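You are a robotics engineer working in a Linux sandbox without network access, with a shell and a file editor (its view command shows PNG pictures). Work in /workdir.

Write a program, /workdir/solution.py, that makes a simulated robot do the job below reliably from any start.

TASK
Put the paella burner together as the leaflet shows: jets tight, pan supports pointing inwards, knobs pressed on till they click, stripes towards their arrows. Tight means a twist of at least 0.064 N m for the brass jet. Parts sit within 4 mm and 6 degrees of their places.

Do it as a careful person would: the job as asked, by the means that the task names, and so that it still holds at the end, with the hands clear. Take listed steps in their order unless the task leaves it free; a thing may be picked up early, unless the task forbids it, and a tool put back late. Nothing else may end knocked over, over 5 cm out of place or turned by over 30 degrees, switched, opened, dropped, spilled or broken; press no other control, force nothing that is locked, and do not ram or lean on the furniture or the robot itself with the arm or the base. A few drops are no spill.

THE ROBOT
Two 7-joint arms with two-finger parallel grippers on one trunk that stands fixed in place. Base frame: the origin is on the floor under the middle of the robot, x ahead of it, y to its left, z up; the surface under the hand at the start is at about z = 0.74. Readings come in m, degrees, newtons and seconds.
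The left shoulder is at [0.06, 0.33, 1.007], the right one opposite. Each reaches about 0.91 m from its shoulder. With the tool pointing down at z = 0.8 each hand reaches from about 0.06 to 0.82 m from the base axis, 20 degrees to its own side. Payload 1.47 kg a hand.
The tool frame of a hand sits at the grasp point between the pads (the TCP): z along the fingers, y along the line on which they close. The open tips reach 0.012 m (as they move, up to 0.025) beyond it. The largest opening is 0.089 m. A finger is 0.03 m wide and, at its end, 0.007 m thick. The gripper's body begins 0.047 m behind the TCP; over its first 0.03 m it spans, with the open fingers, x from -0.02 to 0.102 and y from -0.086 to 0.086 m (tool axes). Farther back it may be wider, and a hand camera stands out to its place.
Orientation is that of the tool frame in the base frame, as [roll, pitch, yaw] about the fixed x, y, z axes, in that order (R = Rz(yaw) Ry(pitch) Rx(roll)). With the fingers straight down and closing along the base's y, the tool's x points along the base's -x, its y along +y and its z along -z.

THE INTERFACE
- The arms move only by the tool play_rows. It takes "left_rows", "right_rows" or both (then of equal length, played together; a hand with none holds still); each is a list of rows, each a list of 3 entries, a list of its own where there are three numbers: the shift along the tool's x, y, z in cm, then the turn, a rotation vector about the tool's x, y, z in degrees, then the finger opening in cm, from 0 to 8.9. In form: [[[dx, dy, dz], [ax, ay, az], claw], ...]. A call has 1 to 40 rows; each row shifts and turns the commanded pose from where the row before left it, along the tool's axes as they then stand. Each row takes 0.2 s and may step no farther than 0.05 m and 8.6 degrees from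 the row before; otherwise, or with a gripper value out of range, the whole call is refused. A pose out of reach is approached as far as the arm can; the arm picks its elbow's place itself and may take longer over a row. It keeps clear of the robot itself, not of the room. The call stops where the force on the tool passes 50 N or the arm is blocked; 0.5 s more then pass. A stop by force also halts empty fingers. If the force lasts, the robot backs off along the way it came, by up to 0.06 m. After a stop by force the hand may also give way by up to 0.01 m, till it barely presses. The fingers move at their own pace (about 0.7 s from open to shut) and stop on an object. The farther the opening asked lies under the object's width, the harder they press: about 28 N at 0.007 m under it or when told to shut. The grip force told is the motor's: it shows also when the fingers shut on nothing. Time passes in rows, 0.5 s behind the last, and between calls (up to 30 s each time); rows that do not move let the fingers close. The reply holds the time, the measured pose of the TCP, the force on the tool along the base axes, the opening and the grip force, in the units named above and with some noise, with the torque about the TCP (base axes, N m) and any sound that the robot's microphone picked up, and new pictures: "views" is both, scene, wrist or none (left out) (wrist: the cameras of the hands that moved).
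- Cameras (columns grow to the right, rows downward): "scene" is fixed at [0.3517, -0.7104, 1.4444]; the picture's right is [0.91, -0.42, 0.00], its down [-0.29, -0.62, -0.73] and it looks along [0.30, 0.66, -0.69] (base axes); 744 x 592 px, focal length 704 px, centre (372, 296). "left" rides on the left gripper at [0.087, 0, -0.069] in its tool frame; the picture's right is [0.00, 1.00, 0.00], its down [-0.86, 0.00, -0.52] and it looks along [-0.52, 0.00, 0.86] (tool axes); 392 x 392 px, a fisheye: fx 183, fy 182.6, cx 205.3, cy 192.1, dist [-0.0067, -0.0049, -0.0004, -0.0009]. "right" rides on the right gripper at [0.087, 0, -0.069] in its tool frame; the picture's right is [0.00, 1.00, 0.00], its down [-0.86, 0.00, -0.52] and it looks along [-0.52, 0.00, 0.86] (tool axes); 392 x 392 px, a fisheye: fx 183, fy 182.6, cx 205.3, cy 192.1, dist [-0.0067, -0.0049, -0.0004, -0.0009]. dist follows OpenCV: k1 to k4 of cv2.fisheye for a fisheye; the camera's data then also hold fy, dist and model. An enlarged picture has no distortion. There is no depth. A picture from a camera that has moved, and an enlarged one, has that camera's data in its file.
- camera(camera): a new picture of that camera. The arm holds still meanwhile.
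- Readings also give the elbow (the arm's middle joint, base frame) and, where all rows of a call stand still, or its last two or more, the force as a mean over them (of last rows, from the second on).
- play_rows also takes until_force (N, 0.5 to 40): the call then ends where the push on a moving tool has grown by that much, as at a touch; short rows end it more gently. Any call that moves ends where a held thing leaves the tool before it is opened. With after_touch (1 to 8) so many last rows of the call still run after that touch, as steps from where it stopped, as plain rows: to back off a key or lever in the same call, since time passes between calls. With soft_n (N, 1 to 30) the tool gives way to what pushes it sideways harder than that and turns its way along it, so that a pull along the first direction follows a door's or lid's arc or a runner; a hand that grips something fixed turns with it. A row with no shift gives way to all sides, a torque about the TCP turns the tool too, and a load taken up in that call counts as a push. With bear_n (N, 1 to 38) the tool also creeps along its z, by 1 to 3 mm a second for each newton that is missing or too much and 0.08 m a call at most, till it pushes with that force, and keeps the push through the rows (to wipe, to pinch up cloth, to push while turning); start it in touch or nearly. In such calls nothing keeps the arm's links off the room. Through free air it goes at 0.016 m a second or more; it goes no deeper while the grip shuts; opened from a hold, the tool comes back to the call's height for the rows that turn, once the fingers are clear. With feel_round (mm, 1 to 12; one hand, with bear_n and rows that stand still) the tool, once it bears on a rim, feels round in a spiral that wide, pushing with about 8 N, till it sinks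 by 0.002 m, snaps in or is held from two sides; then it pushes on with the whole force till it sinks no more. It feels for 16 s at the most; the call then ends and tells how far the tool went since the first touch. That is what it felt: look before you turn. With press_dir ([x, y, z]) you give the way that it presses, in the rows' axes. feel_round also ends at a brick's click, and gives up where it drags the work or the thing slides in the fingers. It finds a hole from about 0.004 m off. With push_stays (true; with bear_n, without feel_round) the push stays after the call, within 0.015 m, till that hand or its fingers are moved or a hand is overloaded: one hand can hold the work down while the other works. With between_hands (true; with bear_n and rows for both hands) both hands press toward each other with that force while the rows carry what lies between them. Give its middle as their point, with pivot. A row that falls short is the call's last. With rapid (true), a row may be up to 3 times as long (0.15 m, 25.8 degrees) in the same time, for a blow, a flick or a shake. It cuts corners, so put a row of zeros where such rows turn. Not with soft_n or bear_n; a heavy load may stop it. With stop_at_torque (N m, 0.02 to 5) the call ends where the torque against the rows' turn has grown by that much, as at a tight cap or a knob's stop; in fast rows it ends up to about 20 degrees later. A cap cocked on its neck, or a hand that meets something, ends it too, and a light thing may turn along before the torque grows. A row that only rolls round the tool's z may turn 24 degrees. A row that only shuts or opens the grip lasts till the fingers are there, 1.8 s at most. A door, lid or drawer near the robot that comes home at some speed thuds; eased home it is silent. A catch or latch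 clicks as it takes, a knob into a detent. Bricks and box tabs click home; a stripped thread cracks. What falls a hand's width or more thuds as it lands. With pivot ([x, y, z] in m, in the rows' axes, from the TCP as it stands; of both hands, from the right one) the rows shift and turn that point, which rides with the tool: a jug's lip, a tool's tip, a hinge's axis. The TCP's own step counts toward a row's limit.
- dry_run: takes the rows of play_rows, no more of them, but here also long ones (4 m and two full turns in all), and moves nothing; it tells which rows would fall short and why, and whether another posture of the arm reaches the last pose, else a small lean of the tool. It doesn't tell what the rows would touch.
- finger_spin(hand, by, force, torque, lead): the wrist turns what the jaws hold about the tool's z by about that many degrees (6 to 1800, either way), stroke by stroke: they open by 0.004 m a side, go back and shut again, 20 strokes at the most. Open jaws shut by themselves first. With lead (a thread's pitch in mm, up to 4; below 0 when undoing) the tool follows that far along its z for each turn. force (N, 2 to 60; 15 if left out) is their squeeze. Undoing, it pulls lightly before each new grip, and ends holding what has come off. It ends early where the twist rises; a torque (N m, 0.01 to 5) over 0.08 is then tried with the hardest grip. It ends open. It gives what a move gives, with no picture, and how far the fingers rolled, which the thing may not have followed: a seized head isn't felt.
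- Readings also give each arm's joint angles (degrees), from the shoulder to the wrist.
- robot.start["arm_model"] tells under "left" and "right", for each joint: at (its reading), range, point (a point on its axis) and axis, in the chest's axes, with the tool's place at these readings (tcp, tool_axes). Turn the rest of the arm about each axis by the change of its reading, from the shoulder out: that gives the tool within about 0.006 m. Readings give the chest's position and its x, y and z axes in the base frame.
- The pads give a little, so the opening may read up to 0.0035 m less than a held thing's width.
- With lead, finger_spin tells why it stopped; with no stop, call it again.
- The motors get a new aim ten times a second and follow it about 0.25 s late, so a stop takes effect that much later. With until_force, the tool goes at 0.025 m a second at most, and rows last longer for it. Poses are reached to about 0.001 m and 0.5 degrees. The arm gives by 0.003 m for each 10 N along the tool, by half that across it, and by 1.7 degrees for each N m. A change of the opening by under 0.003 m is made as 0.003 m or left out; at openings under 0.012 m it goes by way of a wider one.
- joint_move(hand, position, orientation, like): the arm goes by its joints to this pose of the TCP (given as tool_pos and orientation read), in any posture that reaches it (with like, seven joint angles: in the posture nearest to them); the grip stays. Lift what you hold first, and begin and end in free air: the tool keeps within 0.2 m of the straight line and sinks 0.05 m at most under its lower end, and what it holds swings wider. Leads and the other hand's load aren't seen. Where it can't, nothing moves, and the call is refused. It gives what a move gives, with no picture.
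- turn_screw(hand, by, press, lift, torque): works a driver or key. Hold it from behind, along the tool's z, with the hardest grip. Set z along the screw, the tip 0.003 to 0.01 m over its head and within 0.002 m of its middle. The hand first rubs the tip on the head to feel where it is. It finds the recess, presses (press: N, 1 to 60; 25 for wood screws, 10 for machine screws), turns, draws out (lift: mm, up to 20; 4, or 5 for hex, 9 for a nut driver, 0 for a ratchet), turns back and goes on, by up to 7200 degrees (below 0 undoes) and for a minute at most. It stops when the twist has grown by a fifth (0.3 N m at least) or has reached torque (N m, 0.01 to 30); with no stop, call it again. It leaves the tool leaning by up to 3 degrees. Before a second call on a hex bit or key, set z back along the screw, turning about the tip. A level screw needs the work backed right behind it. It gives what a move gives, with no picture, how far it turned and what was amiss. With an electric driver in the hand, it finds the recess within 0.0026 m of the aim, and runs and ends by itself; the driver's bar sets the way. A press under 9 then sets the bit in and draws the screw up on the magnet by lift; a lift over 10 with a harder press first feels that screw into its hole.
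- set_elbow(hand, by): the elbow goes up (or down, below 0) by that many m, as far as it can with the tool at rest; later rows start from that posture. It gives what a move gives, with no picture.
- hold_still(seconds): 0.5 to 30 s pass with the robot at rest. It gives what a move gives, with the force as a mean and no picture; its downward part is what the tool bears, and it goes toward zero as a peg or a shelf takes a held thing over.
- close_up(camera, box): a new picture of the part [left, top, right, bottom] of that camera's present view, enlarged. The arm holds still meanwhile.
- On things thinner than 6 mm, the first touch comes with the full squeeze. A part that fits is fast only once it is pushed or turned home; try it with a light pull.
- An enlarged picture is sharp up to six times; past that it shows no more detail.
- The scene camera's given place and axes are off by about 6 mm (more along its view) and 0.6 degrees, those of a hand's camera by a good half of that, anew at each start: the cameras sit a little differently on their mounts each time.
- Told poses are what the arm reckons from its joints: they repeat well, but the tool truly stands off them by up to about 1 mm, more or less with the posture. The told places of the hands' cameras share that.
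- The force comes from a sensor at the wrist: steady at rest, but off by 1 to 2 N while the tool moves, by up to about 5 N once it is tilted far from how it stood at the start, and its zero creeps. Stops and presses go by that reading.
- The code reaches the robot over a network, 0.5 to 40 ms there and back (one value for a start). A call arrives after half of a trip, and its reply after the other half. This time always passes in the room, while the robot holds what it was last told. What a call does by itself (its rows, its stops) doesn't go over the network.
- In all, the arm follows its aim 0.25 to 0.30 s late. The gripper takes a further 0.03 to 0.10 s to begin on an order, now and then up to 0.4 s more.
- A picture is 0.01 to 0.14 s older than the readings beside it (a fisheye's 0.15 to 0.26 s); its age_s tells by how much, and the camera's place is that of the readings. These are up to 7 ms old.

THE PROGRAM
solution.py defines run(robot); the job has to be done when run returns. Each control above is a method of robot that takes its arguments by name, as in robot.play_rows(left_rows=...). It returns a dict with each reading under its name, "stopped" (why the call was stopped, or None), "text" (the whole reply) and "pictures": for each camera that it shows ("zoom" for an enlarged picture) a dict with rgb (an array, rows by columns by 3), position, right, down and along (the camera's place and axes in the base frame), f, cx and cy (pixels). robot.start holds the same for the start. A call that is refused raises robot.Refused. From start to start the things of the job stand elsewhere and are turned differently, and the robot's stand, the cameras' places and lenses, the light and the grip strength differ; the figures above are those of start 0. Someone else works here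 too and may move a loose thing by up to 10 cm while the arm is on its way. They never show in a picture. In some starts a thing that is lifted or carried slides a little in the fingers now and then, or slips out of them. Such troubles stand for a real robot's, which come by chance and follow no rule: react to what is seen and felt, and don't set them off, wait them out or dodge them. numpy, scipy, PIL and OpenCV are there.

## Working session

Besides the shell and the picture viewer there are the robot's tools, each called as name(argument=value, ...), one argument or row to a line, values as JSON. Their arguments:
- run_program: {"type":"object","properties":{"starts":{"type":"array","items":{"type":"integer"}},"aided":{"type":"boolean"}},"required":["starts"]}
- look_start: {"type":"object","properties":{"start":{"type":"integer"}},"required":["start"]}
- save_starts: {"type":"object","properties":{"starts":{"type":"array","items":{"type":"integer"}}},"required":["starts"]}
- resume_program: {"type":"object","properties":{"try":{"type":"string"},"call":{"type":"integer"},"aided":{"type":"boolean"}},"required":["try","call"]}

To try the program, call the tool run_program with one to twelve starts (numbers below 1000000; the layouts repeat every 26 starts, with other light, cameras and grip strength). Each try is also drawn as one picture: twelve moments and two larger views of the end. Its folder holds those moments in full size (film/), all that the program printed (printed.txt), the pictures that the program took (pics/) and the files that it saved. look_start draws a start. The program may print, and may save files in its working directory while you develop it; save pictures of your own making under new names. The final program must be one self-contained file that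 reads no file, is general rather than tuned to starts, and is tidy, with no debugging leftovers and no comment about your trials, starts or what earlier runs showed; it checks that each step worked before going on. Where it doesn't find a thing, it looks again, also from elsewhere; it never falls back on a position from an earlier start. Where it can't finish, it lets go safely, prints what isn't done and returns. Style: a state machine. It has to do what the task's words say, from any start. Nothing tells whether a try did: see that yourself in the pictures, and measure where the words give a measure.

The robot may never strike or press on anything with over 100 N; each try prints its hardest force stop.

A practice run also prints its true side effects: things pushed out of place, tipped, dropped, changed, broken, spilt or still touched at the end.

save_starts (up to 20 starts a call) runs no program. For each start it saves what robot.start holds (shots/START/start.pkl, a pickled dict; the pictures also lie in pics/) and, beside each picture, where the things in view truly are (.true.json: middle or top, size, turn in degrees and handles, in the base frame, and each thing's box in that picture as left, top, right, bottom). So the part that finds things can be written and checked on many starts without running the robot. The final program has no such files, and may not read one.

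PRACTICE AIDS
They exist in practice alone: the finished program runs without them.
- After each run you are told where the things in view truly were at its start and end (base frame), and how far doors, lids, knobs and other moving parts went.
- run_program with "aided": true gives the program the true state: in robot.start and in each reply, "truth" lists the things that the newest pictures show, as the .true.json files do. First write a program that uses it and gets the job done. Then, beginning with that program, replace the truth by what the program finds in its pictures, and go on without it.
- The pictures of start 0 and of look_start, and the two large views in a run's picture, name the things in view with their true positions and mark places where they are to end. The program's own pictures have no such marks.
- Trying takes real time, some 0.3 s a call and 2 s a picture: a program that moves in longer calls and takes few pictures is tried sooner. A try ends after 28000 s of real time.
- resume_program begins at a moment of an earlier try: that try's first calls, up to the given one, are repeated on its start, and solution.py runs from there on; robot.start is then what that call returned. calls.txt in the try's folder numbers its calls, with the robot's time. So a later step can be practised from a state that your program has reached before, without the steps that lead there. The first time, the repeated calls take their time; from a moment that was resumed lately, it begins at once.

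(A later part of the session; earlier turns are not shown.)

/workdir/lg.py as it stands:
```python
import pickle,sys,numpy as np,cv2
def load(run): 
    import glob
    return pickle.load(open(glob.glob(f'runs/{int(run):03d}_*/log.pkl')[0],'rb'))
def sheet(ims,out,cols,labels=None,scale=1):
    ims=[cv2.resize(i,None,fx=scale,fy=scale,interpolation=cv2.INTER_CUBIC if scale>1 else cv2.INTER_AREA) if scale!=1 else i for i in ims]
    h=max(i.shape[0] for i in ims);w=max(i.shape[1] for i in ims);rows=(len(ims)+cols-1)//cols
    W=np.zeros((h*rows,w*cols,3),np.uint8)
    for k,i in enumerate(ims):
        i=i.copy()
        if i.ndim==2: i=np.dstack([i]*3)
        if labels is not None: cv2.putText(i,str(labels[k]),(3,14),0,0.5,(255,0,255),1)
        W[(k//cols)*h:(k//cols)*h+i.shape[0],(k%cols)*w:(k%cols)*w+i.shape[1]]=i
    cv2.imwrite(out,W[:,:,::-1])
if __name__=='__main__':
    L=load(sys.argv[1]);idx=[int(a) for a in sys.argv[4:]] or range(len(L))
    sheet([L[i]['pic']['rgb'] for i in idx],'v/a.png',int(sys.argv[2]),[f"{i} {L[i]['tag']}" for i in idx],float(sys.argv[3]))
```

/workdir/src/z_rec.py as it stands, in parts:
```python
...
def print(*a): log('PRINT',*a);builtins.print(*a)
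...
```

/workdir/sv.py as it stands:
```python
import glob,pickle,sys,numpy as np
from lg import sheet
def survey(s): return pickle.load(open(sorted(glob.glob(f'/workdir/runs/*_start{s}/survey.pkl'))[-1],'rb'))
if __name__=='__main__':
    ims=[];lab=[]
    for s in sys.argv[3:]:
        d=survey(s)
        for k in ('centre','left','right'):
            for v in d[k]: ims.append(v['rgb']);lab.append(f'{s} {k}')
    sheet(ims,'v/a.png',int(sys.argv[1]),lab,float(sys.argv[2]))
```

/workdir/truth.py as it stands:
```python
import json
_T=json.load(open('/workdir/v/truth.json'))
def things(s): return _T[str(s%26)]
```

```bash
cd /workdir; cat src/h_grasps.py src/i_planning.py src/z_rec.py
```

```text
# ----------------------------------------------------------------------------------------------
# The ways to hold each part.
# ----------------------------------------------------------------------------------------------

FLOOR_GAP = 1.5         # how far the finger tips stay above what a part lies on


class Grasp(NamedTuple):
    frame: np.ndarray           # the tool's pose in the part's frame
    width: float
    fitting: bool = False       # whether it is exact enough to fit the part with
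    cost: float = 0.0
    play: float = 9.0           # how much wider the fingers open to take the part or to let it go

    @property
    def opening(self):
        return round(self.width + self.play)

    @property
    def usual(self):
        """The others are only for getting a part out of a tight spot."""
        return self.fitting or self.cost < 0.3


def pinch(point, head, lean, width, rest=np.eye(4), **traits):
    """The grasp of a resting part that comes down to a point: with the pads' middle or, leaning, with a corner."""
    edge = PAD_HALF_WIDTH * np.clip(lean / 40.0, -1, 1)
    rise = (PAD_HALF_WIDTH - abs(edge)) * np.sin(np.radians(abs(lean)))
    tool = pointing_down(point + rise * EZ, head, lean) @ shift(x=edge, z=-tip_length(width))
    return Grasp(inverse(rest) @ tool, width, **traits)


def fan(point, head, leans, width, **traits):
    """Grasps at several leans either way, with the camera on either side."""
    return [pinch(point, head + side, lean, width, **traits)
            for side in (0, 180) for lean in sorted({*leans, *(-lean for lean in leans)})]


def all_round(point, closing, width, depth, cost):
    """Grasps from all sides that close along one axis, with the finger tips so far beyond a point."""
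    frame = pose(point, swing(EY, closing))
    return [Grasp(frame @ spin(EY, angle) @ spin(EZ, side) @ shift(z=depth - tip_length(width)), width, cost=cost)
            for angle in range(0, 360, 15) for side in (0, 180)]


def under(rest, point, gap=FLOOR_GAP):
    """The place just over the floor under a point of a resting part."""
    return apply(rest, point) * (1, 1, 0) + gap * EZ


def round_grasps(kind, width, length, tucks):
    """From above, slantwise to stand the part up, and across or end to end to move it as it lies."""
    rest, is_collar, shallow = RESTS[kind][1], kind == "collar", width / 2 - 3.0
    grasps = [pinch((0, 0, 6), 0, lean, width, fitting=is_collar or lean == 0) for lean in (0, 15, -15, 30)]
    for tuck in tucks:
        corner = under(rest, EZ * (FLOOR_GAP + 2 * PAD_HALF_WIDTH * np.sin(np.radians(tuck))))
        grasps += [pinch(corner, 0, 90 - tuck, width, rest, fitting=is_collar)]
    grasps += fan(under(rest, 12 * EZ), 0, (0, 15, 30), width, rest=rest)
    for end, skew in itertools.product(np.arange(-14, 14, 3.5), (0, -9, 9, -18, 18)):
        grasps += fan(under(rest, (12 + end) * EZ, shallow), skew, (0, 8, 16), width, rest=rest,
                      cost=0.4 + 0.03 * abs(end) + 0.08 * abs(skew), play=7.0 + 0.35 * abs(skew))
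    for aside in (-9, 0, 9):
        grasps += fan(under(rest, (0, aside, length / 2), shallow), 90, (0, 12), length, rest=rest, cost=0.6)
    grasps += fan(under(rest, EZ * length / 2), 90, (30, 45), length, rest=rest, cost=0.8)
    for roll, height in itertools.product((0, -14, 14, -28, 28), (6, 12, 18)):
        grasps += all_round(height * EZ, toward(90 + roll), width, 3.0, cost=0.8 + 0.04 * abs(roll))
    return grasps


def ring_grasps(radius):
    """By the block, or by the tube just to move the ring. Far from the heavy block it tips in the fingers."""
    grasps = fan((-radius, 0, 3), 90, (0, 12, 24), 23.6, fitting=True)
    bow = PAD_HALF_WIDTH ** 2 / (2 * (radius - 9.0))
    for rest, angle in itertools.product((shift(), UPSIDE_DOWN), range(-135, 136, 45)):
        point = apply(rest, (radius - bow / 2) * toward(angle)) * (1, 1, 0) + apply(rest, 9 * EZ) - 6 * EZ
        grasps += fan(point, heading(point) + 90, (0, 20), 18.0 + bow, rest=rest,
                      cost=0.25 + (radius / 92 * (135 - abs(angle)) / 60) ** 2)
    return grasps


def support_grasps():
    """By the faces or end to end, slantwise to stand up one that lies, and any way to free a fallen one."""
    *flat, back = RESTS["support"]
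    grasps = fan((-4, 0, 46), 0, (0, 15, 30, 42), 9.4, fitting=True)
    grasps += [Grasp(pointing_down((-24, 0, 70), head, lean) @ shift(z=12 - tip_length(63.2)), 63.2, True, 0.1)
               for head in (90, -90) for lean in (0, 15, -15, 30, -30, 42)]
    for rest in flat:
        grasps += fan(under(rest, 38 * EZ), 90, (0, 20), 15.4, rest=rest)
        grasps += [pinch(under(rest, (-24, 0, 67)), heading(-side * rest[:3, 2]), side * lean, 63.2, rest,
                         fitting=True, cost=0.3) for side, lean in ((1, 45), (1, 56), (-1, 36))]
    grasps += [pinch(under(back, (0, 0, 58)), heading(-side * back[:3, 2]), side * lean, 9.4, back,
                     fitting=True, cost=0.2) for side, lean in ((1, 45), (1, 56), (-1, 36))]
    grasps += fan(under(back, 48 * EZ), 0, (0, 20), 9.4, rest=back)
    for point in ((0, 0, 28), (0, 0, 50), (-8, 0, 64), (-30, 0, 70)):
        grasps += all_round(point, EY, 9.4, 6.0, cost=0.5)
    for point, closing, width in (((0, 0, 22), EX, 15.4), ((0, 0, 36), EX, 15.4), ((-33, 0, 68), EZ, 14.2)):
        grasps += all_round(point, closing, width, 2.5, cost=0.7)
    return grasps


def knob_grasps():
    """By the ridge, or by the rim just to move the knob or to right it."""
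    grasps = fan((0, 0, 11), 0, (0, 15, 30), 9.6, fitting=True)
    grasps += [pinch((0, 0, 2), head, lean, 30.0, cost=0.25) for head in range(0, 360, 20) for lean in (0, 15)]
    for rest in RESTS["knob"][1:]:
        grasps += fan(under(rest, 6 * EZ), 90, (0, 20, 38, 48, 58), 30.0, rest=rest, cost=0.25)
    for point, closing, width in ((5 * EZ, EX, 30.0), (5 * EZ, EY, 30.0), (17 * EZ, EY, 9.6)):
        grasps += all_round(point, closing, width, 4.0, cost=0.7)
    return grasps


def passes(kind, grasp):
    """Whether the open hand gets to a grasp without meeting the part itself."""
    points = apply(inverse(grasp.frame), part_skin(kind))
    return gripper_shape(grasp.opening, True).gap(np.vstack([points + back * EZ for back in (0, 20, 40)]), 2.0) > 0.5


GRASPS = {kind: [grasp for grasp in grasps if passes(kind, grasp)] for kind, grasps in {
    "jet": round_grasps("jet", 15.6, 33.6, tucks=(32,)),
    "collar": round_grasps("collar", 24.0, 24.0, tucks=(32, 42)),
    **{kind: ring_grasps(radius) for kind, radius in RING_RADIUS.items()},
    "support": support_grasps(),
    "knob": knob_grasps(),
}.items()}


# ----------------------------------------------------------------------------------------------
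# Planning: which arm takes a part how, and where it sets it down on the way to its seat.
# ----------------------------------------------------------------------------------------------

@functools.lru_cache(maxsize=None)
def gripper_skin(opening):
    """The fingers, and all the rest of the hand, as points in the tool frame."""
    hulls = gripper_shape(opening, camera=True).hulls
    wrist = Shape().lathe([(45, -300), (45, -150)]).hulls
    return skin([h for h in hulls if h[:, 2].max() > 0], 5.0), skin([h for h in hulls if h[:, 2].max() <= 0] + wrist, 14.0)


class Terrain:
    """The heights of some bodies over the table, in cells of a millimetre."""

    CORNER, SIZE = np.array([280, -760]), np.array([840, 1640])

    def __init__(self, bodies):
        self.layers = {0: np.full(self.SIZE, TABLE_LEVEL, np.float32)}
        for shape, frame in bodies:
            frame = shift(*-self.CORNER) @ frame
            for (planes, _, _), corners in zip(shape.pieces, shape.hulls):
                self.add(planes @ inverse(frame), apply(frame, corners))

    def add(self, planes, corners):
        low, high = (np.clip(end[:2], 0, self.SIZE).astype(int) for end in (corners.min(0), corners.max(0) + 2))
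        cells = self.layers[0][low[0]:high[0], low[1]:high[1]]
        if cells.size:
            outline = cv2.convexHull(((corners[:, :2] - low)[:, ::-1] * 16).astype(np.int32))
            inside = cv2.fillConvexPoly(np.zeros(cells.shape, np.uint8), outline, 1, shift=4) > 0
            x, y = np.ogrid[low[0]:high[0], low[1]:high[1]]
            top = np.min([-(a * x + b * y + d) / c for a, b, c, d in planes if c > 0.2], 0)
            cells[inside] = np.maximum(cells, np.minimum(top, corners[:, 2].max()))[inside]

    def depth(self, frames, points, margin=0):
        """For many poses of some points, how far they sink into what is within `margin` of them sideways."""
        if margin not in self.layers:
            self.layers[margin] = cv2.dilate(self.layers[0], cv2.getStructuringElement(cv2.MORPH_ELLIPSE, (2 * margin + 1,) * 2))
        depths = [np.zeros(0)]
        for first in range(0, len(frames), 500):
            x, y, z = (frames[first:first + 500, :3] @ np.c_[points, np.ones(len(points))].T).transpose(1, 0, 2)
            row, column = ((v - c + 0.5).astype(int).clip(0, s - 1) for v, c, s in zip((x, y), self.CORNER, self.SIZE))
            depths.append((self.layers[margin][row, column] - z).max(1))
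        return np.concatenate(depths)

    def crowding(self, tools, opening):
        """The cost of coming down to each tool pose: infinite where the hand would hit something."""
        (fingers, hand), costs = gripper_skin(opening), np.zeros(len(tools))
        for cost, (near_fingers, near_hand, above_hand) in ((np.inf, (2, 4, 1)), (0.6, (4, 8, 4)), (0.2, (8, 16, 8))):
            free = np.flatnonzero(costs == 0)
            costs[free[self.depth(tools[free], fingers, near_fingers) > 0.5]] = cost
            free = np.flatnonzero(costs == 0)
            costs[free[self.depth(tools[free], hand, near_hand) > -above_hand]] = cost
        return costs


def alike(kind, frame):
    """All the poses that are one and the same for a part."""
    if lying(kind, frame):
        return [frame] + [frame @ shift(z=24.0) @ spin(EX, 180.0)] * (kind == "collar")
    return [frame @ spin(EZ, angle) for angle in range(0, 360, 15 if kind in ROUND else 360)]


class Move(NamedTuple):
    """One part taken by one arm from `source` to `target`."""
    cost: float
    part: Part
    arm: Arm
    grasp: Grasp
    source: np.ndarray
    target: np.ndarray
    fits: bool          # whether the target is the part's seat, and no stop on the way


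class Planner:
    """Finds the cheapest chain of picks for one part, on the bench as it is but for the `ignored` parts."""

    def __init__(self, bench, arms, part, ignored=()):
        self.bench, self.arms, self.part, self.kind = bench, arms, part, part.kind
        self.terrain = Terrain(bench.bodies(part, *ignored))
        self.loose = Terrain([(p.shape, p.frame) for p in bench.loose() if p is not part and p not in ignored])

    def uncovered(self, frame, margin=0):
        """Whether the part would have no loose part over it or in its way."""
        return self.loose.depth(frame[None], part_skin(self.kind), margin)[0] < 5.0

    def stops(self):
        """The poses in which the part can be set down for a while, with the cost of each."""
        bench, stops = self.bench, []
        if self.kind == "support":
            turns = (0, 180) if bench.next_seat()[0] == "support" else (180,)
            frames = [bench.seat("support", n) @ spin(EZ, turn) for n in bench.vacant("support") for turn in turns]
            stops += [(frame, 0.1) for frame in frames if self.uncovered(frame, 3)]
        spots = [board @ shift(x, y, BOARD_THICKNESS) for board in bench.boards.values()
                 for x in range(-135, 136, 45) for y in range(-110, 111, 44)]
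        spots += [bench.stand @ shift(x, y, DISH_FLOOR) for x in range(-90, 91, 30) for y in range(-90, 91, 30)
                  if np.hypot(x, y) < 105 and self.kind in ("jet", "collar", "knob")]
        spots += [shift(*p.frame[:2, 3], bench.floor(p.middle)) for p in bench.loose() if p.kind in RING_RADIUS]
        for rest in RESTS.get(self.kind, [shift()]):
            turns = [0] if self.kind in ROUND and not lying(self.kind, rest) else range(0, 360, 30)
            frames = np.array([spot @ spin(EZ, turn) @ rest for spot in spots for turn in turns])
            frames = frames[self.terrain.depth(frames, part_skin(self.kind), 6) < 1.0]
            stops += [(frame, 3.0 * (self.kind == "support")) for frame in frames if self.steady(frame)]
        return stops

    def steady(self, frame):
        """Whether enough of what is under the part holds it up."""
        middle = middle_of(SHAPES[self.kind], frame)
        level = self.bench.floor(middle)
        feet = [middle + RING_RADIUS.get(self.kind, 20.0) * toward(angle) for angle in range(0, 360, 45)]
        return sum(self.bench.floor(foot) >= level for foot in feet) >= (5 if self.kind in RING_RADIUS else 8)

    def costs(self, frames, grasps):
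        """The cost of each arm and grasp at each of some poses, and a look-up of the pose alike that gives it."""
        groups = [alike(self.kind, frame) for frame in frames]
        flat = np.array([frame for group in groups for frame in group])
        table = np.zeros((len(flat), len(self.arms), len(grasps)))
        for n, grasp in enumerate(grasps):
            tools = flat @ grasp.frame
            table[:, :, n] = np.stack([arm.effort(tools) for arm in self.arms], 1) + grasp.cost / 2
            some = np.isfinite(table[:, :, n]).any(1)
            table[some, :, n] += self.terrain.crowding(tools[some], grasp.opening)[:, None]
        tables = np.split(table, np.cumsum([len(group) for group in groups])[:-1])
        return np.array([t.min(0) for t in tables]), lambda place, a, g: groups[place][tables[place][:, a, g].argmin()]

    def openings(self):
        """The ways to take the part from where it is, as (cost, arm, grasp, pose of the part)."""
        ways = []
        for usual in (True, False) if self.uncovered(self.part.frame) else ():
            grasps = [g for g in GRASPS[self.kind] if g.usual == usual and not any(g is f for f in self.part.failed)]
            if grasps and not any(way[0] < 0.8 for way in ways):
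                (costs,), source = self.costs([self.part.frame], grasps)
                found = [(costs[a, g], self.arms[a], grasps[g], source(0, a, g)) for a, g in np.argwhere(costs < np.inf)]
                ways += sorted(found, key=lambda way: way[0])[:None if usual else 20]
        return ways

    def route(self, ways, goals, fitting):
        """The first move, in one of the ways to take the part, towards the cheapest (pose, cost) goal; or None."""
        if not ways or not goals:
            return None
        usual = [grasp for grasp in GRASPS[self.kind] if grasp.usual]
        grasps = usual + [way[2] for way in ways if not any(way[2] is grasp for grasp in usual)]
        indices = [(self.arms.index(arm), [g is grasp for g in grasps].index(True)) for _, arm, grasp, _ in ways]
        ends, end_pose = self.costs([frame for frame, _ in goals], grasps)
        ends += np.array([cost for _, cost in goals])[:, None, None]
        ends[:, :, [fitting and not grasp.fitting for grasp in grasps]] = np.inf
        onward = direct = ends.min(0)
        roundabout = np.isfinite(direct).any() and min(way[0] + direct[i] for way, i in zip(ways, indices)) > 1.2
        stops = self.stops() if roundabout else []
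        if stops:
            table, stop_pose = self.costs([frame for frame, _ in stops], grasps)
            retake = table[:, :, :len(usual)] + np.array([1.0 + cost for _, cost in stops])[:, None, None]
            for _ in range(4):
                by_stop = table + (retake + onward[:, :len(usual)]).min((1, 2))[:, None, None]
                onward = np.minimum(direct, by_stop.min(0))
        (cost, arm, grasp, source), (a, g) = min(zip(ways, indices), key=lambda pair: pair[0][0] + onward[pair[1]])
        if np.isinf(onward[a, g]):
            return None
        last = direct[a, g] <= onward[a, g]
        target = end_pose(ends[:, a, g].argmin(), a, g) if last else stop_pose(by_stop[:, a, g].argmin(), a, g)
        return Move(cost + onward[a, g], self.part, arm, grasp, source, target, last and fitting)

    def to_seat(self, number):
        """The first move towards a seat. A knob that lies is first tipped onto its base somewhere."""
        seat, ways = self.bench.seat(self.kind, number), self.openings()
        if ways and self.kind == "knob" and self.part.frame[2, 2] < 0.6:
            spots = [frame for frame, _ in self.stops() if frame[2, 2] > 0.9]
            return self.route(ways, [(spot @ shift(z=11.0) @ spin(EX, tilt), 1.0) for spot in spots for tilt in (-30, 30)], False)
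        return self.route(ways, [(seat, 0.0)] * self.uncovered(seat, 2).item(), True)

    def aside(self, places):
        """The first move that takes the part well away from some places."""
        ways, goals = self.openings(), []
        for frame, cost in self.stops() if ways else ():
            points = apply(frame, SHAPES[self.kind].corners[::8])
            apart = min([300.0, *(np.linalg.norm((points - place)[:, :2], axis=1).min() for place in places)])
            goals += [(frame, cost + 60.0 / apart)] if apart > 60.0 else []
        return self.route(ways, goals, False)


def next_move(bench, arms):
    """The move that best serves the next seat: of a part for it, or else of one that is in its way. Or None."""
    kind, number = bench.next_seat()
    parts = [part for part in bench.loose() if part.kind == kind]
    moves, tried = [move for move in (Planner(bench, arms, part).to_seat(number) for part in parts) if move], []
    for count in (1, 2, 3):
        for part in parts if not moves else ():
            places = [part.middle, middle_of(part.shape, bench.seat(kind, number))]
            apart = lambda other: min(np.linalg.norm((other.middle - place)[:2]) for place in places)
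            near = [p for p in sorted(bench.loose(), key=apart) if p is not part and apart(p) < 190.0][:5]
            for blockers in itertools.combinations(near, count):
                if not any(enough <= {part, *blockers} for enough in tried):
                    freed = Planner(bench, arms, part, blockers).to_seat(number)
                    asides = [Planner(bench, arms, blocker).aside(places) for blocker in blockers] if freed else []
                    moves += [move._replace(cost=move.cost + freed.cost) for move in asides if move]
                    tried += [{part, *blockers}] * bool(freed)
    return min(moves, key=lambda move: move.cost, default=None)

import pickle,builtins,time as _time,traceback
np.set_printoptions(precision=1,suppress=True,linewidth=250)
_f=open('log.txt','w');_v=open('views.pkl','wb')
def log(*a): builtins.print(*[str(x).replace('  ',' ').replace('  ',' ').replace('[ ','[').replace(' ]',']') for x in a],file=_f,flush=True)
def print(*a): log('PRINT',*a);builtins.print(*a)
def _pack(d):
    d=dict(d)
    if d.get('pictures'): d['pictures']={k:{**p,'rgb':cv2.imencode('.png',np.asarray(p['rgb']))[1]} for k,p in d['pictures'].items()}
    return d
class Recorder:
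    def __init__(s,robot):
        s._r=robot;s.start=robot.start;s.Refused=robot.Refused;s._o=open('calls.pkl','wb');pickle.dump(('start',{},_pack(robot.start)),s._o);s.n=0;s.truth=[];s.t=0
    def __getattr__(s,name):
        def call(**k):
            try: d=getattr(s._r,name)(**k)
            except s._r.Refused as e:
                pickle.dump((name,k,str(e)),s._o);log('REFUSED',name,e);raise
            s.n+=1;pickle.dump((name,k,_pack(d)),s._o);s._o.flush();s.t=d.get('time',s.t)
            if name=='close_up': s.truth=d.get('truth') or []
            side=k.get('hand') or ('left' if 'left_rows' in k else 'right' if 'right_rows' in k else None)
            if side and side+'_tool_pos' in d:
                ex=' | '.join(l for l in d['text'].split('\n') if not l.startswith(('time','left_','right_','chest','left joints','right joints')))
                ex=ex.replace("the commanded pose now lies on the row's line, as far along as the tool got",'').replace('the force on the tool changed by as much as was asked','TOUCH')
                log(f"  #{s.n} {d['time']:.0f}s {side[0]} {name[:4]}{len(k.get(side+'_rows',[]))}",' '.join(f'{a[:5]}={b}' for a,b in k.items() if 'rows' not in a and a not in('hand','press_dir','like','position','orientation')),
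                    (1000*np.array(d[side+'_tool_pos'])).round(1),'q',np.round(d[side+'_joint angles']).astype(int),f"w{1000*d[side+'_width']:.1f} f",np.array(d[side+'_ft_force']),ex)
            return d
        return call
_KIND={'brass jet':'jet','air collar':'collar','gas knob':'knob','pan support':'support','small burner ring':'small ring','large burner ring':'large ring'}
def _mid(kind,f): return apply(f,{'jet':[0,0,17],'collar':[0,0,12],'knob':[0,0,12],'support':[-24,0,38]}.get(kind,[0,0,9]))
def _err(kind,f):
    if f is None: return 'None'
    o=f"{_mid(kind,f)} t{angle_between(f[:3,2],EZ):.0f} h{heading(f[:3,2] if lying(kind,f) else f[:3,0]):.0f}"
    T=[t for t in _R.truth if _KIND.get(t['name'])==kind]
    if T:
        t=min(T,key=lambda t:np.linalg.norm(np.array(t['centre'])*1000-_mid(kind,f)))
        o+=f" TRUTH d{np.array(t['centre'])*1000-_mid(kind,f)} t{t.get('tilt')} y{t.get('yaw')}"
    return o
def _hook(cls,name,after):
    f=getattr(cls,name)
    def g(self,*a,**k):
        r=f(self,*a,**k);after(self,r,*a,**k);return r
    setattr(cls,name,g)
def _bodies(B): return [(next((k for k,v in SHAPES.items() if v is s),'holders' if s is HOLDER_BLOCKS else s.corners if len(s.hulls)==1 else 'gripper'),f) for s,f in B]
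def _dump(tag,views,**k):
    b=_A.bench
    pickle.dump(dict(tag=tag,n=_R.n,views=[dict(rgb=cv2.imencode('.png',v.rgb.round().astype(np.uint8))[1],frame=v.frame,focal=v.focal,centre=v.centre,blockers=_bodies(v.blockers),width=getattr(v,'_w',89)) for v in views],truth=_R.truth,
        stand=b.stand,boards=b.boards,leaflet=b.leaflet and b.leaflet.corners,parts=[(p.kind,p.frame,p.seat) for p in b.parts],**k),_v);_v.flush()
_seen=[]
def _saw(arm,v,*a,**k): v._w=arm.width;_seen.append(v);del _seen[:-8]
_hook(Arm,'look',_saw)
def _rc(b,f,views,part):
    log(' STUDY',part.kind,_err(part.kind,f),'moved',f is not None and (_mid(part.kind,f)-_mid(part.kind,part.frame)),'like',f is not None and round(likeness(views,part.kind,f,b.standing(part)),2));_dump('study',views,part=b.parts.index(part),result=f)
_hook(Bench,'read_closely',_rc)
def _rp(b,r,views): log(' PARTS',' '.join(p.kind[:2]+(str(p.middle.round().astype(int)) if p.frame is not None else '?') for p in b.parts if p.seat is None));_dump('parts',views)
_hook(Bench,'read_parts',_rp)
def _ms(A,f):
    log(' STAND',apply(inverse(A.bench.stand)@f,apply(inverse(A.bench.stand),A.move.target[:3,3]))-apply(inverse(A.bench.stand),A.move.target[:3,3]),'agree',np.round(agreement(_seen[-1:],SHAPES['stand'],f,A.bench.standing(A.move.part)[1:]),2).tolist());_dump('stand',_seen[-1:],result=f)
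_hook(Assembly,'measure_stand',_ms)
def _mh(A,r):
    m=A.move;h=m.arm.load[0][1];p=inverse(m.grasp.frame);c=middle_of(m.part.shape,np.eye(4))
    log(' HOLD d',apply(h,c)-apply(p,c),'r',rotation_vector(h[:3,:3]@p[:3,:3].T),'agree',np.round(agreement(_seen[-1:],m.part.shape,m.arm.tool@h),2).tolist(),'nominal:',_err(m.part.kind,m.arm.tool@p));_dump('hold',_seen[-1:],kind=m.part.kind,tool=m.arm.tool,prior=p,result=h)
_hook(Assembly,'measure_hold',_mh)
def _cf(b,r,views,part): log(' SEATED',r,part.kind,_err(part.kind,part.frame));_dump('inspect',views,part=b.parts.index(part))
_hook(Bench,'confirm',_cf)
def _state(name):
    f=getattr(Assembly,name)
    def g(A):
        m=A.move
        if name=='pick': log(f"== {_R.t:.0f}s PICK {m.part.kind} {m.arm.side} g{[g is m.grasp for g in GRASPS[m.part.kind]].index(True)} cost {m.cost:.1f} fits {m.fits} -> {_err(m.part.kind,m.target).split(' TRUTH')[0]}")
        elif name not in('choose','study','carry','place','inspect'): log(f'= {name}')
        r=f(A)
        if name in('place','press'): log(' LEVEL',(m.arm.tool@inverse(m.grasp.frame)-A.move.target)[:3,3])
        if name=='calibrate': log(' CAL',A.bench.stand[:3,3],round(heading(A.bench.stand[:3,0]),1),A.arms[1].bias)
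        return r
    setattr(Assembly,name,g)
for _n in 'locate_stand calibrate survey search pick place press tighten inspect recover final_check finish'.split(): _state(_n)
def run(robot):
    global _R,_A
    _R=Recorder(robot);_A=Assembly(_R);t0=_time.time()
    try: _A.run()
    except Exception: log(traceback.format_exc());builtins.print(traceback.format_exc()[-300:])
    log(f'END {_R.t:.0f}s sim, {_time.time()-t0:.0f}s real, cpu {_time.process_time():.0f}, calls {_R.n}')
```

```bash
cd /workdir; cat /tmp/ed.py; cat plan_test.py; cat off.py; cat ctx.sh; cat /tmp/p2.py
```

```text
def sub(path, old, new, count=1):
    path='/workdir/src/'+path
    s=open(path).read(); assert old in s, (path, old[:70]); open(path,'w').write(s.replace(old,new,count))
def between(path, start, end, new):
    path='/workdir/src/'+path
    s=open(path).read(); a=s.index(start); b=s.index(end,a) if end else len(s); open(path,'w').write(s[:a]+new+s[b:])
import sys; sys.path.insert(0,'/workdir')
from off import *
class R:
    start=pickle.load(open('/workdir/shots/0/start.pkl','rb'))
def load(s):
    st,(boards,leaf),parts=pickle.load(open(f'/workdir/v/bench{s}.pkl','rb'))
    b=Bench();b.stand=st;b.boards=boards;b.leaflet=None if leaf is None else Shape().hull(leaf)
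    for p,(k,f) in zip(b.parts,parts): p.frame=f
    return b
arms=[Arm(R,'left'),Arm(R,'right')]
if __name__=='__main__':
  for s in map(int,sys.argv[1:]):
    b=load(s);o=f'{s}';t0=time.time();n=0;tm=0
    while b.next_seat() and n<45:
        k,num=b.next_seat();t1=time.time();m=next_move(b,arms);n+=1;tm=max(tm,time.time()-t1)
        if not m:
            o+=f' STUCK:{k}';p=[p for p in b.loose() if p.kind==k][0];p.seat=num;p.frame=b.seat(k,num);continue
        fit=m.fits
        gi=[i for i,g in enumerate(GRASPS[m.part.kind]) if g is m.grasp][0]
        o+=f" {m.part.kind[:2]}{m.arm.side[0].upper()}{gi}"+(f"!{m.cost:.1f}" if fit else '*' if m.part.kind!=k else '')
        m.part.frame=tidy(m.part.kind,m.target)
        if fit: m.part.seat=num
    print(o,f'n{n} {time.time()-t0:.0f}s/{tm:.0f}',flush=True)
import glob,time,sys,json
for f in sorted(glob.glob('/workdir/src/[a-y]_*.py')): exec(compile(open(f).read(),f,'exec'))
from sv import survey
from lg import sheet
from truth import things as true_things
np.set_printoptions(precision=1,suppress=True,linewidth=170)
def mk(v,w=89): return View(v['rgb'],v['frame'].copy(),v['focal'],v['centre'],[(gripper_shape(w),v['tool'])])
def overlay(v,items,k=1,others=()):
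    o=cv2.resize(v.rgb.astype(np.uint8),None,fx=k,fy=k,interpolation=cv2.INTER_CUBIC)
    for shape,frame in items:
        p,n=v.outline(shape,frame,others,pixels_apart=3)
        for u in v.project(apply(frame,p)):
            x,y=np.round((u+.5)*k-.5).astype(int);o[y:y+min(k,2),x:x+min(k,2)]=(0,255,0)
    return o
def true_stand(s):
    t=[t for t in true_things(s) if t['name']=='burner stand'][0]
    return pose([t['centre'][0]*1000,t['centre'][1]*1000,740])@spin(EZ,t['yaw']+90)@shift(x=23)
import pickle
def overviews(s):
    """All five overviews, re-referenced to the true frame via the offline calibration."""
    d=survey(s);cal=pickle.load(open(f'/workdir/v/cal{s}.pkl','rb'));out=[];S=true_stand(s)
    for key,side in (('centre','left'),('left','left'),('right','right')):
        F,m=cal[side]
        for w in d[key]:
            v=mk({**w,'rgb':w['rgb'][25:-25,25:-25],'centre':w['centre']-25});old=np.eye(4) if key=='centre' else d['mount'+side]
            cam=pose(v.frame[:3,3],w['tool'][:3,:3]@(spin(EY,-31.1)@spin(EZ,90))[:3,:3])
            v.frame=cam@inverse(old)@m@inverse(cam)@v.frame
            bias=d['Sleft'][:3,3]-d['Sright'][:3,3] if key=='right' else 0
            v.frame[:3,3]+=apply(S,[-23,0,0])-apply(F,[-23,0,0])-bias
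            out.append(v)
    return out
KIND={'brass jet':'jet','air collar':'collar','gas knob':'knob','pan support':'support','small burner ring':'small ring','large burner ring':'large ring','ring board':'board','support board':'rack','burner stand':'stand'}
def true_middle(p):
    return apply(p.frame,{'jet':[0,0,17],'collar':[0,0,12],'knob':[0,0,12],'support':[-24,0,38]}.get(p.kind,[0,0,9]))

def calls(run):
    f=open(glob.glob(f'/workdir/runs/{run}')[0]+'/calls.pkl','rb');L=[]
    try:
        while 1:L.append(pickle.load(f))
    except EOFError: pass
    return L
def _unpack(d):
    if isinstance(d,dict) and d.get('pictures'): d={**d,'pictures':{k:{**p,'rgb':cv2.imdecode(p['rgb'],-1)} for k,p in d['pictures'].items()}}
    return d
class Replay:
    class Refused(Exception): pass
    def __init__(s,run): s.L=calls(run);s.start=_unpack(s.L[0][2]);s.n=0
    def __getattr__(s,name):
        def call(**k):
            s.n+=1;nm,_,d=s.L[s.n];assert nm==name,(s.n,nm,name)
            if isinstance(d,str): raise s.Refused(d)
            return _unpack(d)
        return call
def dumps(run,tag=None):
    f=open(glob.glob(f'/workdir/runs/{run}')[0]+'/views.pkl','rb')
    try:
        while 1:
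            d=pickle.load(f)
            if tag is None or d['tag']==tag: yield d
    except EOFError: pass
def restore(d):
    """(bench, views) of a dump."""
    b=Bench();b.stand=d['stand'];b.boards=d['boards'];b.leaflet=None if d['leaflet'] is None else Shape().hull(d['leaflet'])
    for p,(k,f,seat) in zip(b.parts,d['parts']): p.frame=f;p.seat=seat
    V=[View(cv2.imdecode(v['rgb'],-1),v['frame'],v['focal'],v['centre'],[(gripper_shape(round(v['width'])) if k=='gripper' else SHAPES[k],f) for k,f in v['blockers']]) for v in d['views']]
    return b,V
#!/bin/bash
# ctx.sh RUN [before] [after] [max] [pattern]
grep -B${2:-4} -A${3:-2} -m${4:-3} -E "${5:-PRINT Setback|Traceback}" runs/$1/log.txt | sed -E 's/ \| stopped: / STOP /; s/stopped in row/row/; s/\((left|right) hand\)//; s/play/p/' | cut -c1-${W:-190}
import sys; sys.path.insert(0,'/workdir')
from plan_test import *
b=load(1)
p=max([p for p in b.parts if p.kind=='jet'],key=lambda p:p.frame[0,3]);print(p.frame[:3,3],p.frame[:3,2],b.boards['rack'][:3,3],heading(b.boards['rack'][:3,0]),[h[:2,3] for h in b.holders()],b.stand[:3,3])
print('leaflet',b.leaflet.corners.min(0),b.leaflet.corners.max(0))
sup=[q for q in b.parts if q.kind=='support']
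for ign in ((),sup):
    P=Planner(b,arms,p,ign);G=GRASPS['jet'];T=np.array([p.frame@g.frame for g in G]);e=arms[1].effort(T)
    c=np.array([P.terrain.crowding(t[None],g.opening)[0] for t,g in zip(T,G)])
    print(np.isfinite(e).sum(),np.isfinite(c).sum(),np.isfinite(e+c).sum())
    st=arms[1].strain(shift(z=60)@T)[0]
    for i in sorted(np.flatnonzero(np.isfinite(c)),key=lambda i:st[i])[:5]: print('  ',i,round(st[i]),e[i].round(1),T[i][:3,2].round(2).tolist(),T[i][2,1].round(2),G[i].width,np.round(arms[1].strain(T[i][None]))[:,0])
for i in np.flatnonzero(np.isfinite(e)):
    if T[i][2,2]<-0.7:
        f,h=gripper_skin(G[i].opening)
        print('reach',i,e[i].round(1),T[i][:3,2].round(2).tolist(),G[i].width,'fing',P.terrain.depth(T[i][None],f,2),'hand',P.terrain.depth(T[i][None],h,4))
```

```bash
cd /workdir; ls runs | tail -20 | tr '\n' ' '; echo; grep -h " STAND" runs/02[12]_*/log.txt | sed -E 's/.*agree \[([0-9.]+), ([0-9.]+)\].*/\1/' | sort -n | awk '{a[NR]=$1} END{print NR, a[1],a[2],a[3],a[5],a[10],a[int(NR/2)],a[NR]}'; grep -h " STAND" runs/02[12]_*/log.txt | sed -E 's/.*STAND \[([^]]*)\].*/\1/' | awk '{d=sqrt($1*$1+$2*$2); print d}' | sort -n | awk '{a[NR]=$1} END{print a[int(NR/2)],a[int(NR*.9)],a[NR-1],a[NR]}'; grep -h "SEATED" runs/02[12]_*/log.txt | awk '{print $2,$3}' | sort | uniq -c; python -c "
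from off import *
for s in (18,1):
    for t in true_things(s):
        if 'ring' in t['name'] or 'board' in t['name'] or 'stand' in t['name'] or 'jet' in t['name']: print(s,t['name'],np.array(t['centre'])*1000,t.get('yaw'),t.get('tilt'))
"
```

```text
019_start21 019_start22 019_start23 019_start24 019_start25 020_start9 021_start16 021_start2 021_start25 021_start4 022_start0 022_start14 022_start17 022_start21 022_start22 022_start3 022_start5 022_start6 022_start7 022_start9 
140 0.5 0.52 0.59 0.64 0.69 0.83 0.97
0.316228 0.761577 1.253 1.7
     14 True collar
     18 True jet
      8 True knob
      5 True large
      6 True small
     18 True support
      1 collar [502.
      1 collar [548.9
      1 collar [580.2
      1 collar [618.6
      1 collar [627.1
      1 collar [638.1
      1 collar [665.6
      1 collar [685.1
      1 jet [502.
      1 jet [548.9
      1 jet [580.2
      1 jet [618.6
      1 jet [627.1
      1 jet [638.1
      1 jet [665.6
      1 jet [685.1
      1 knob [439.4
      1 knob [442.6
      1 knob [517.7
      1 knob [520.8
      1 knob [556.7
      1 knob [558.6
      1 knob [576.1
      1 knob [578.2
      4 large ring
      4 small ring
      1 support [524.9
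      1 support [531.4
      1 support [603.2
      1 support [609.6
      1 support [642.9
      1 support [646.9
      1 support [656.3
      1 support [662.3
      1 support [662.8
      1 support [666.5
      1 support [734.5
      1 support [740.9
      1 support [774.3
      1 support [778.3
      1 support [793.7
      1 support [797.9
18 burner stand [700.  77. 768.] -90.0 0
18 large burner ring [647. 579. 756.] -54.0 177
18 small burner ring [759. 353. 759.] -146.0 0
18 brass jet [ 657. -183.  758.] 135.0 90
18 brass jet [ 733. -233.  758.] -6.0 90
18 ring board [675. 377. 745.] -90.0 0
18 support board [ 675. -223.  760.] -90.0 0
1 burner stand [698. -12. 768.] -91.0 0
1 large burner ring [736. 304. 759.] 20.0 0
1 small burner ring [728. 300. 759.] -87.0 0
1 brass jet [ 519. -256.  758.] -61.0 90
1 brass jet [ 848. -340.  752.] 132.0 75
1 ring board [685. 298. 745.] -87.0 0
1 support board [ 676. -323.  760.] -89.0 0
```

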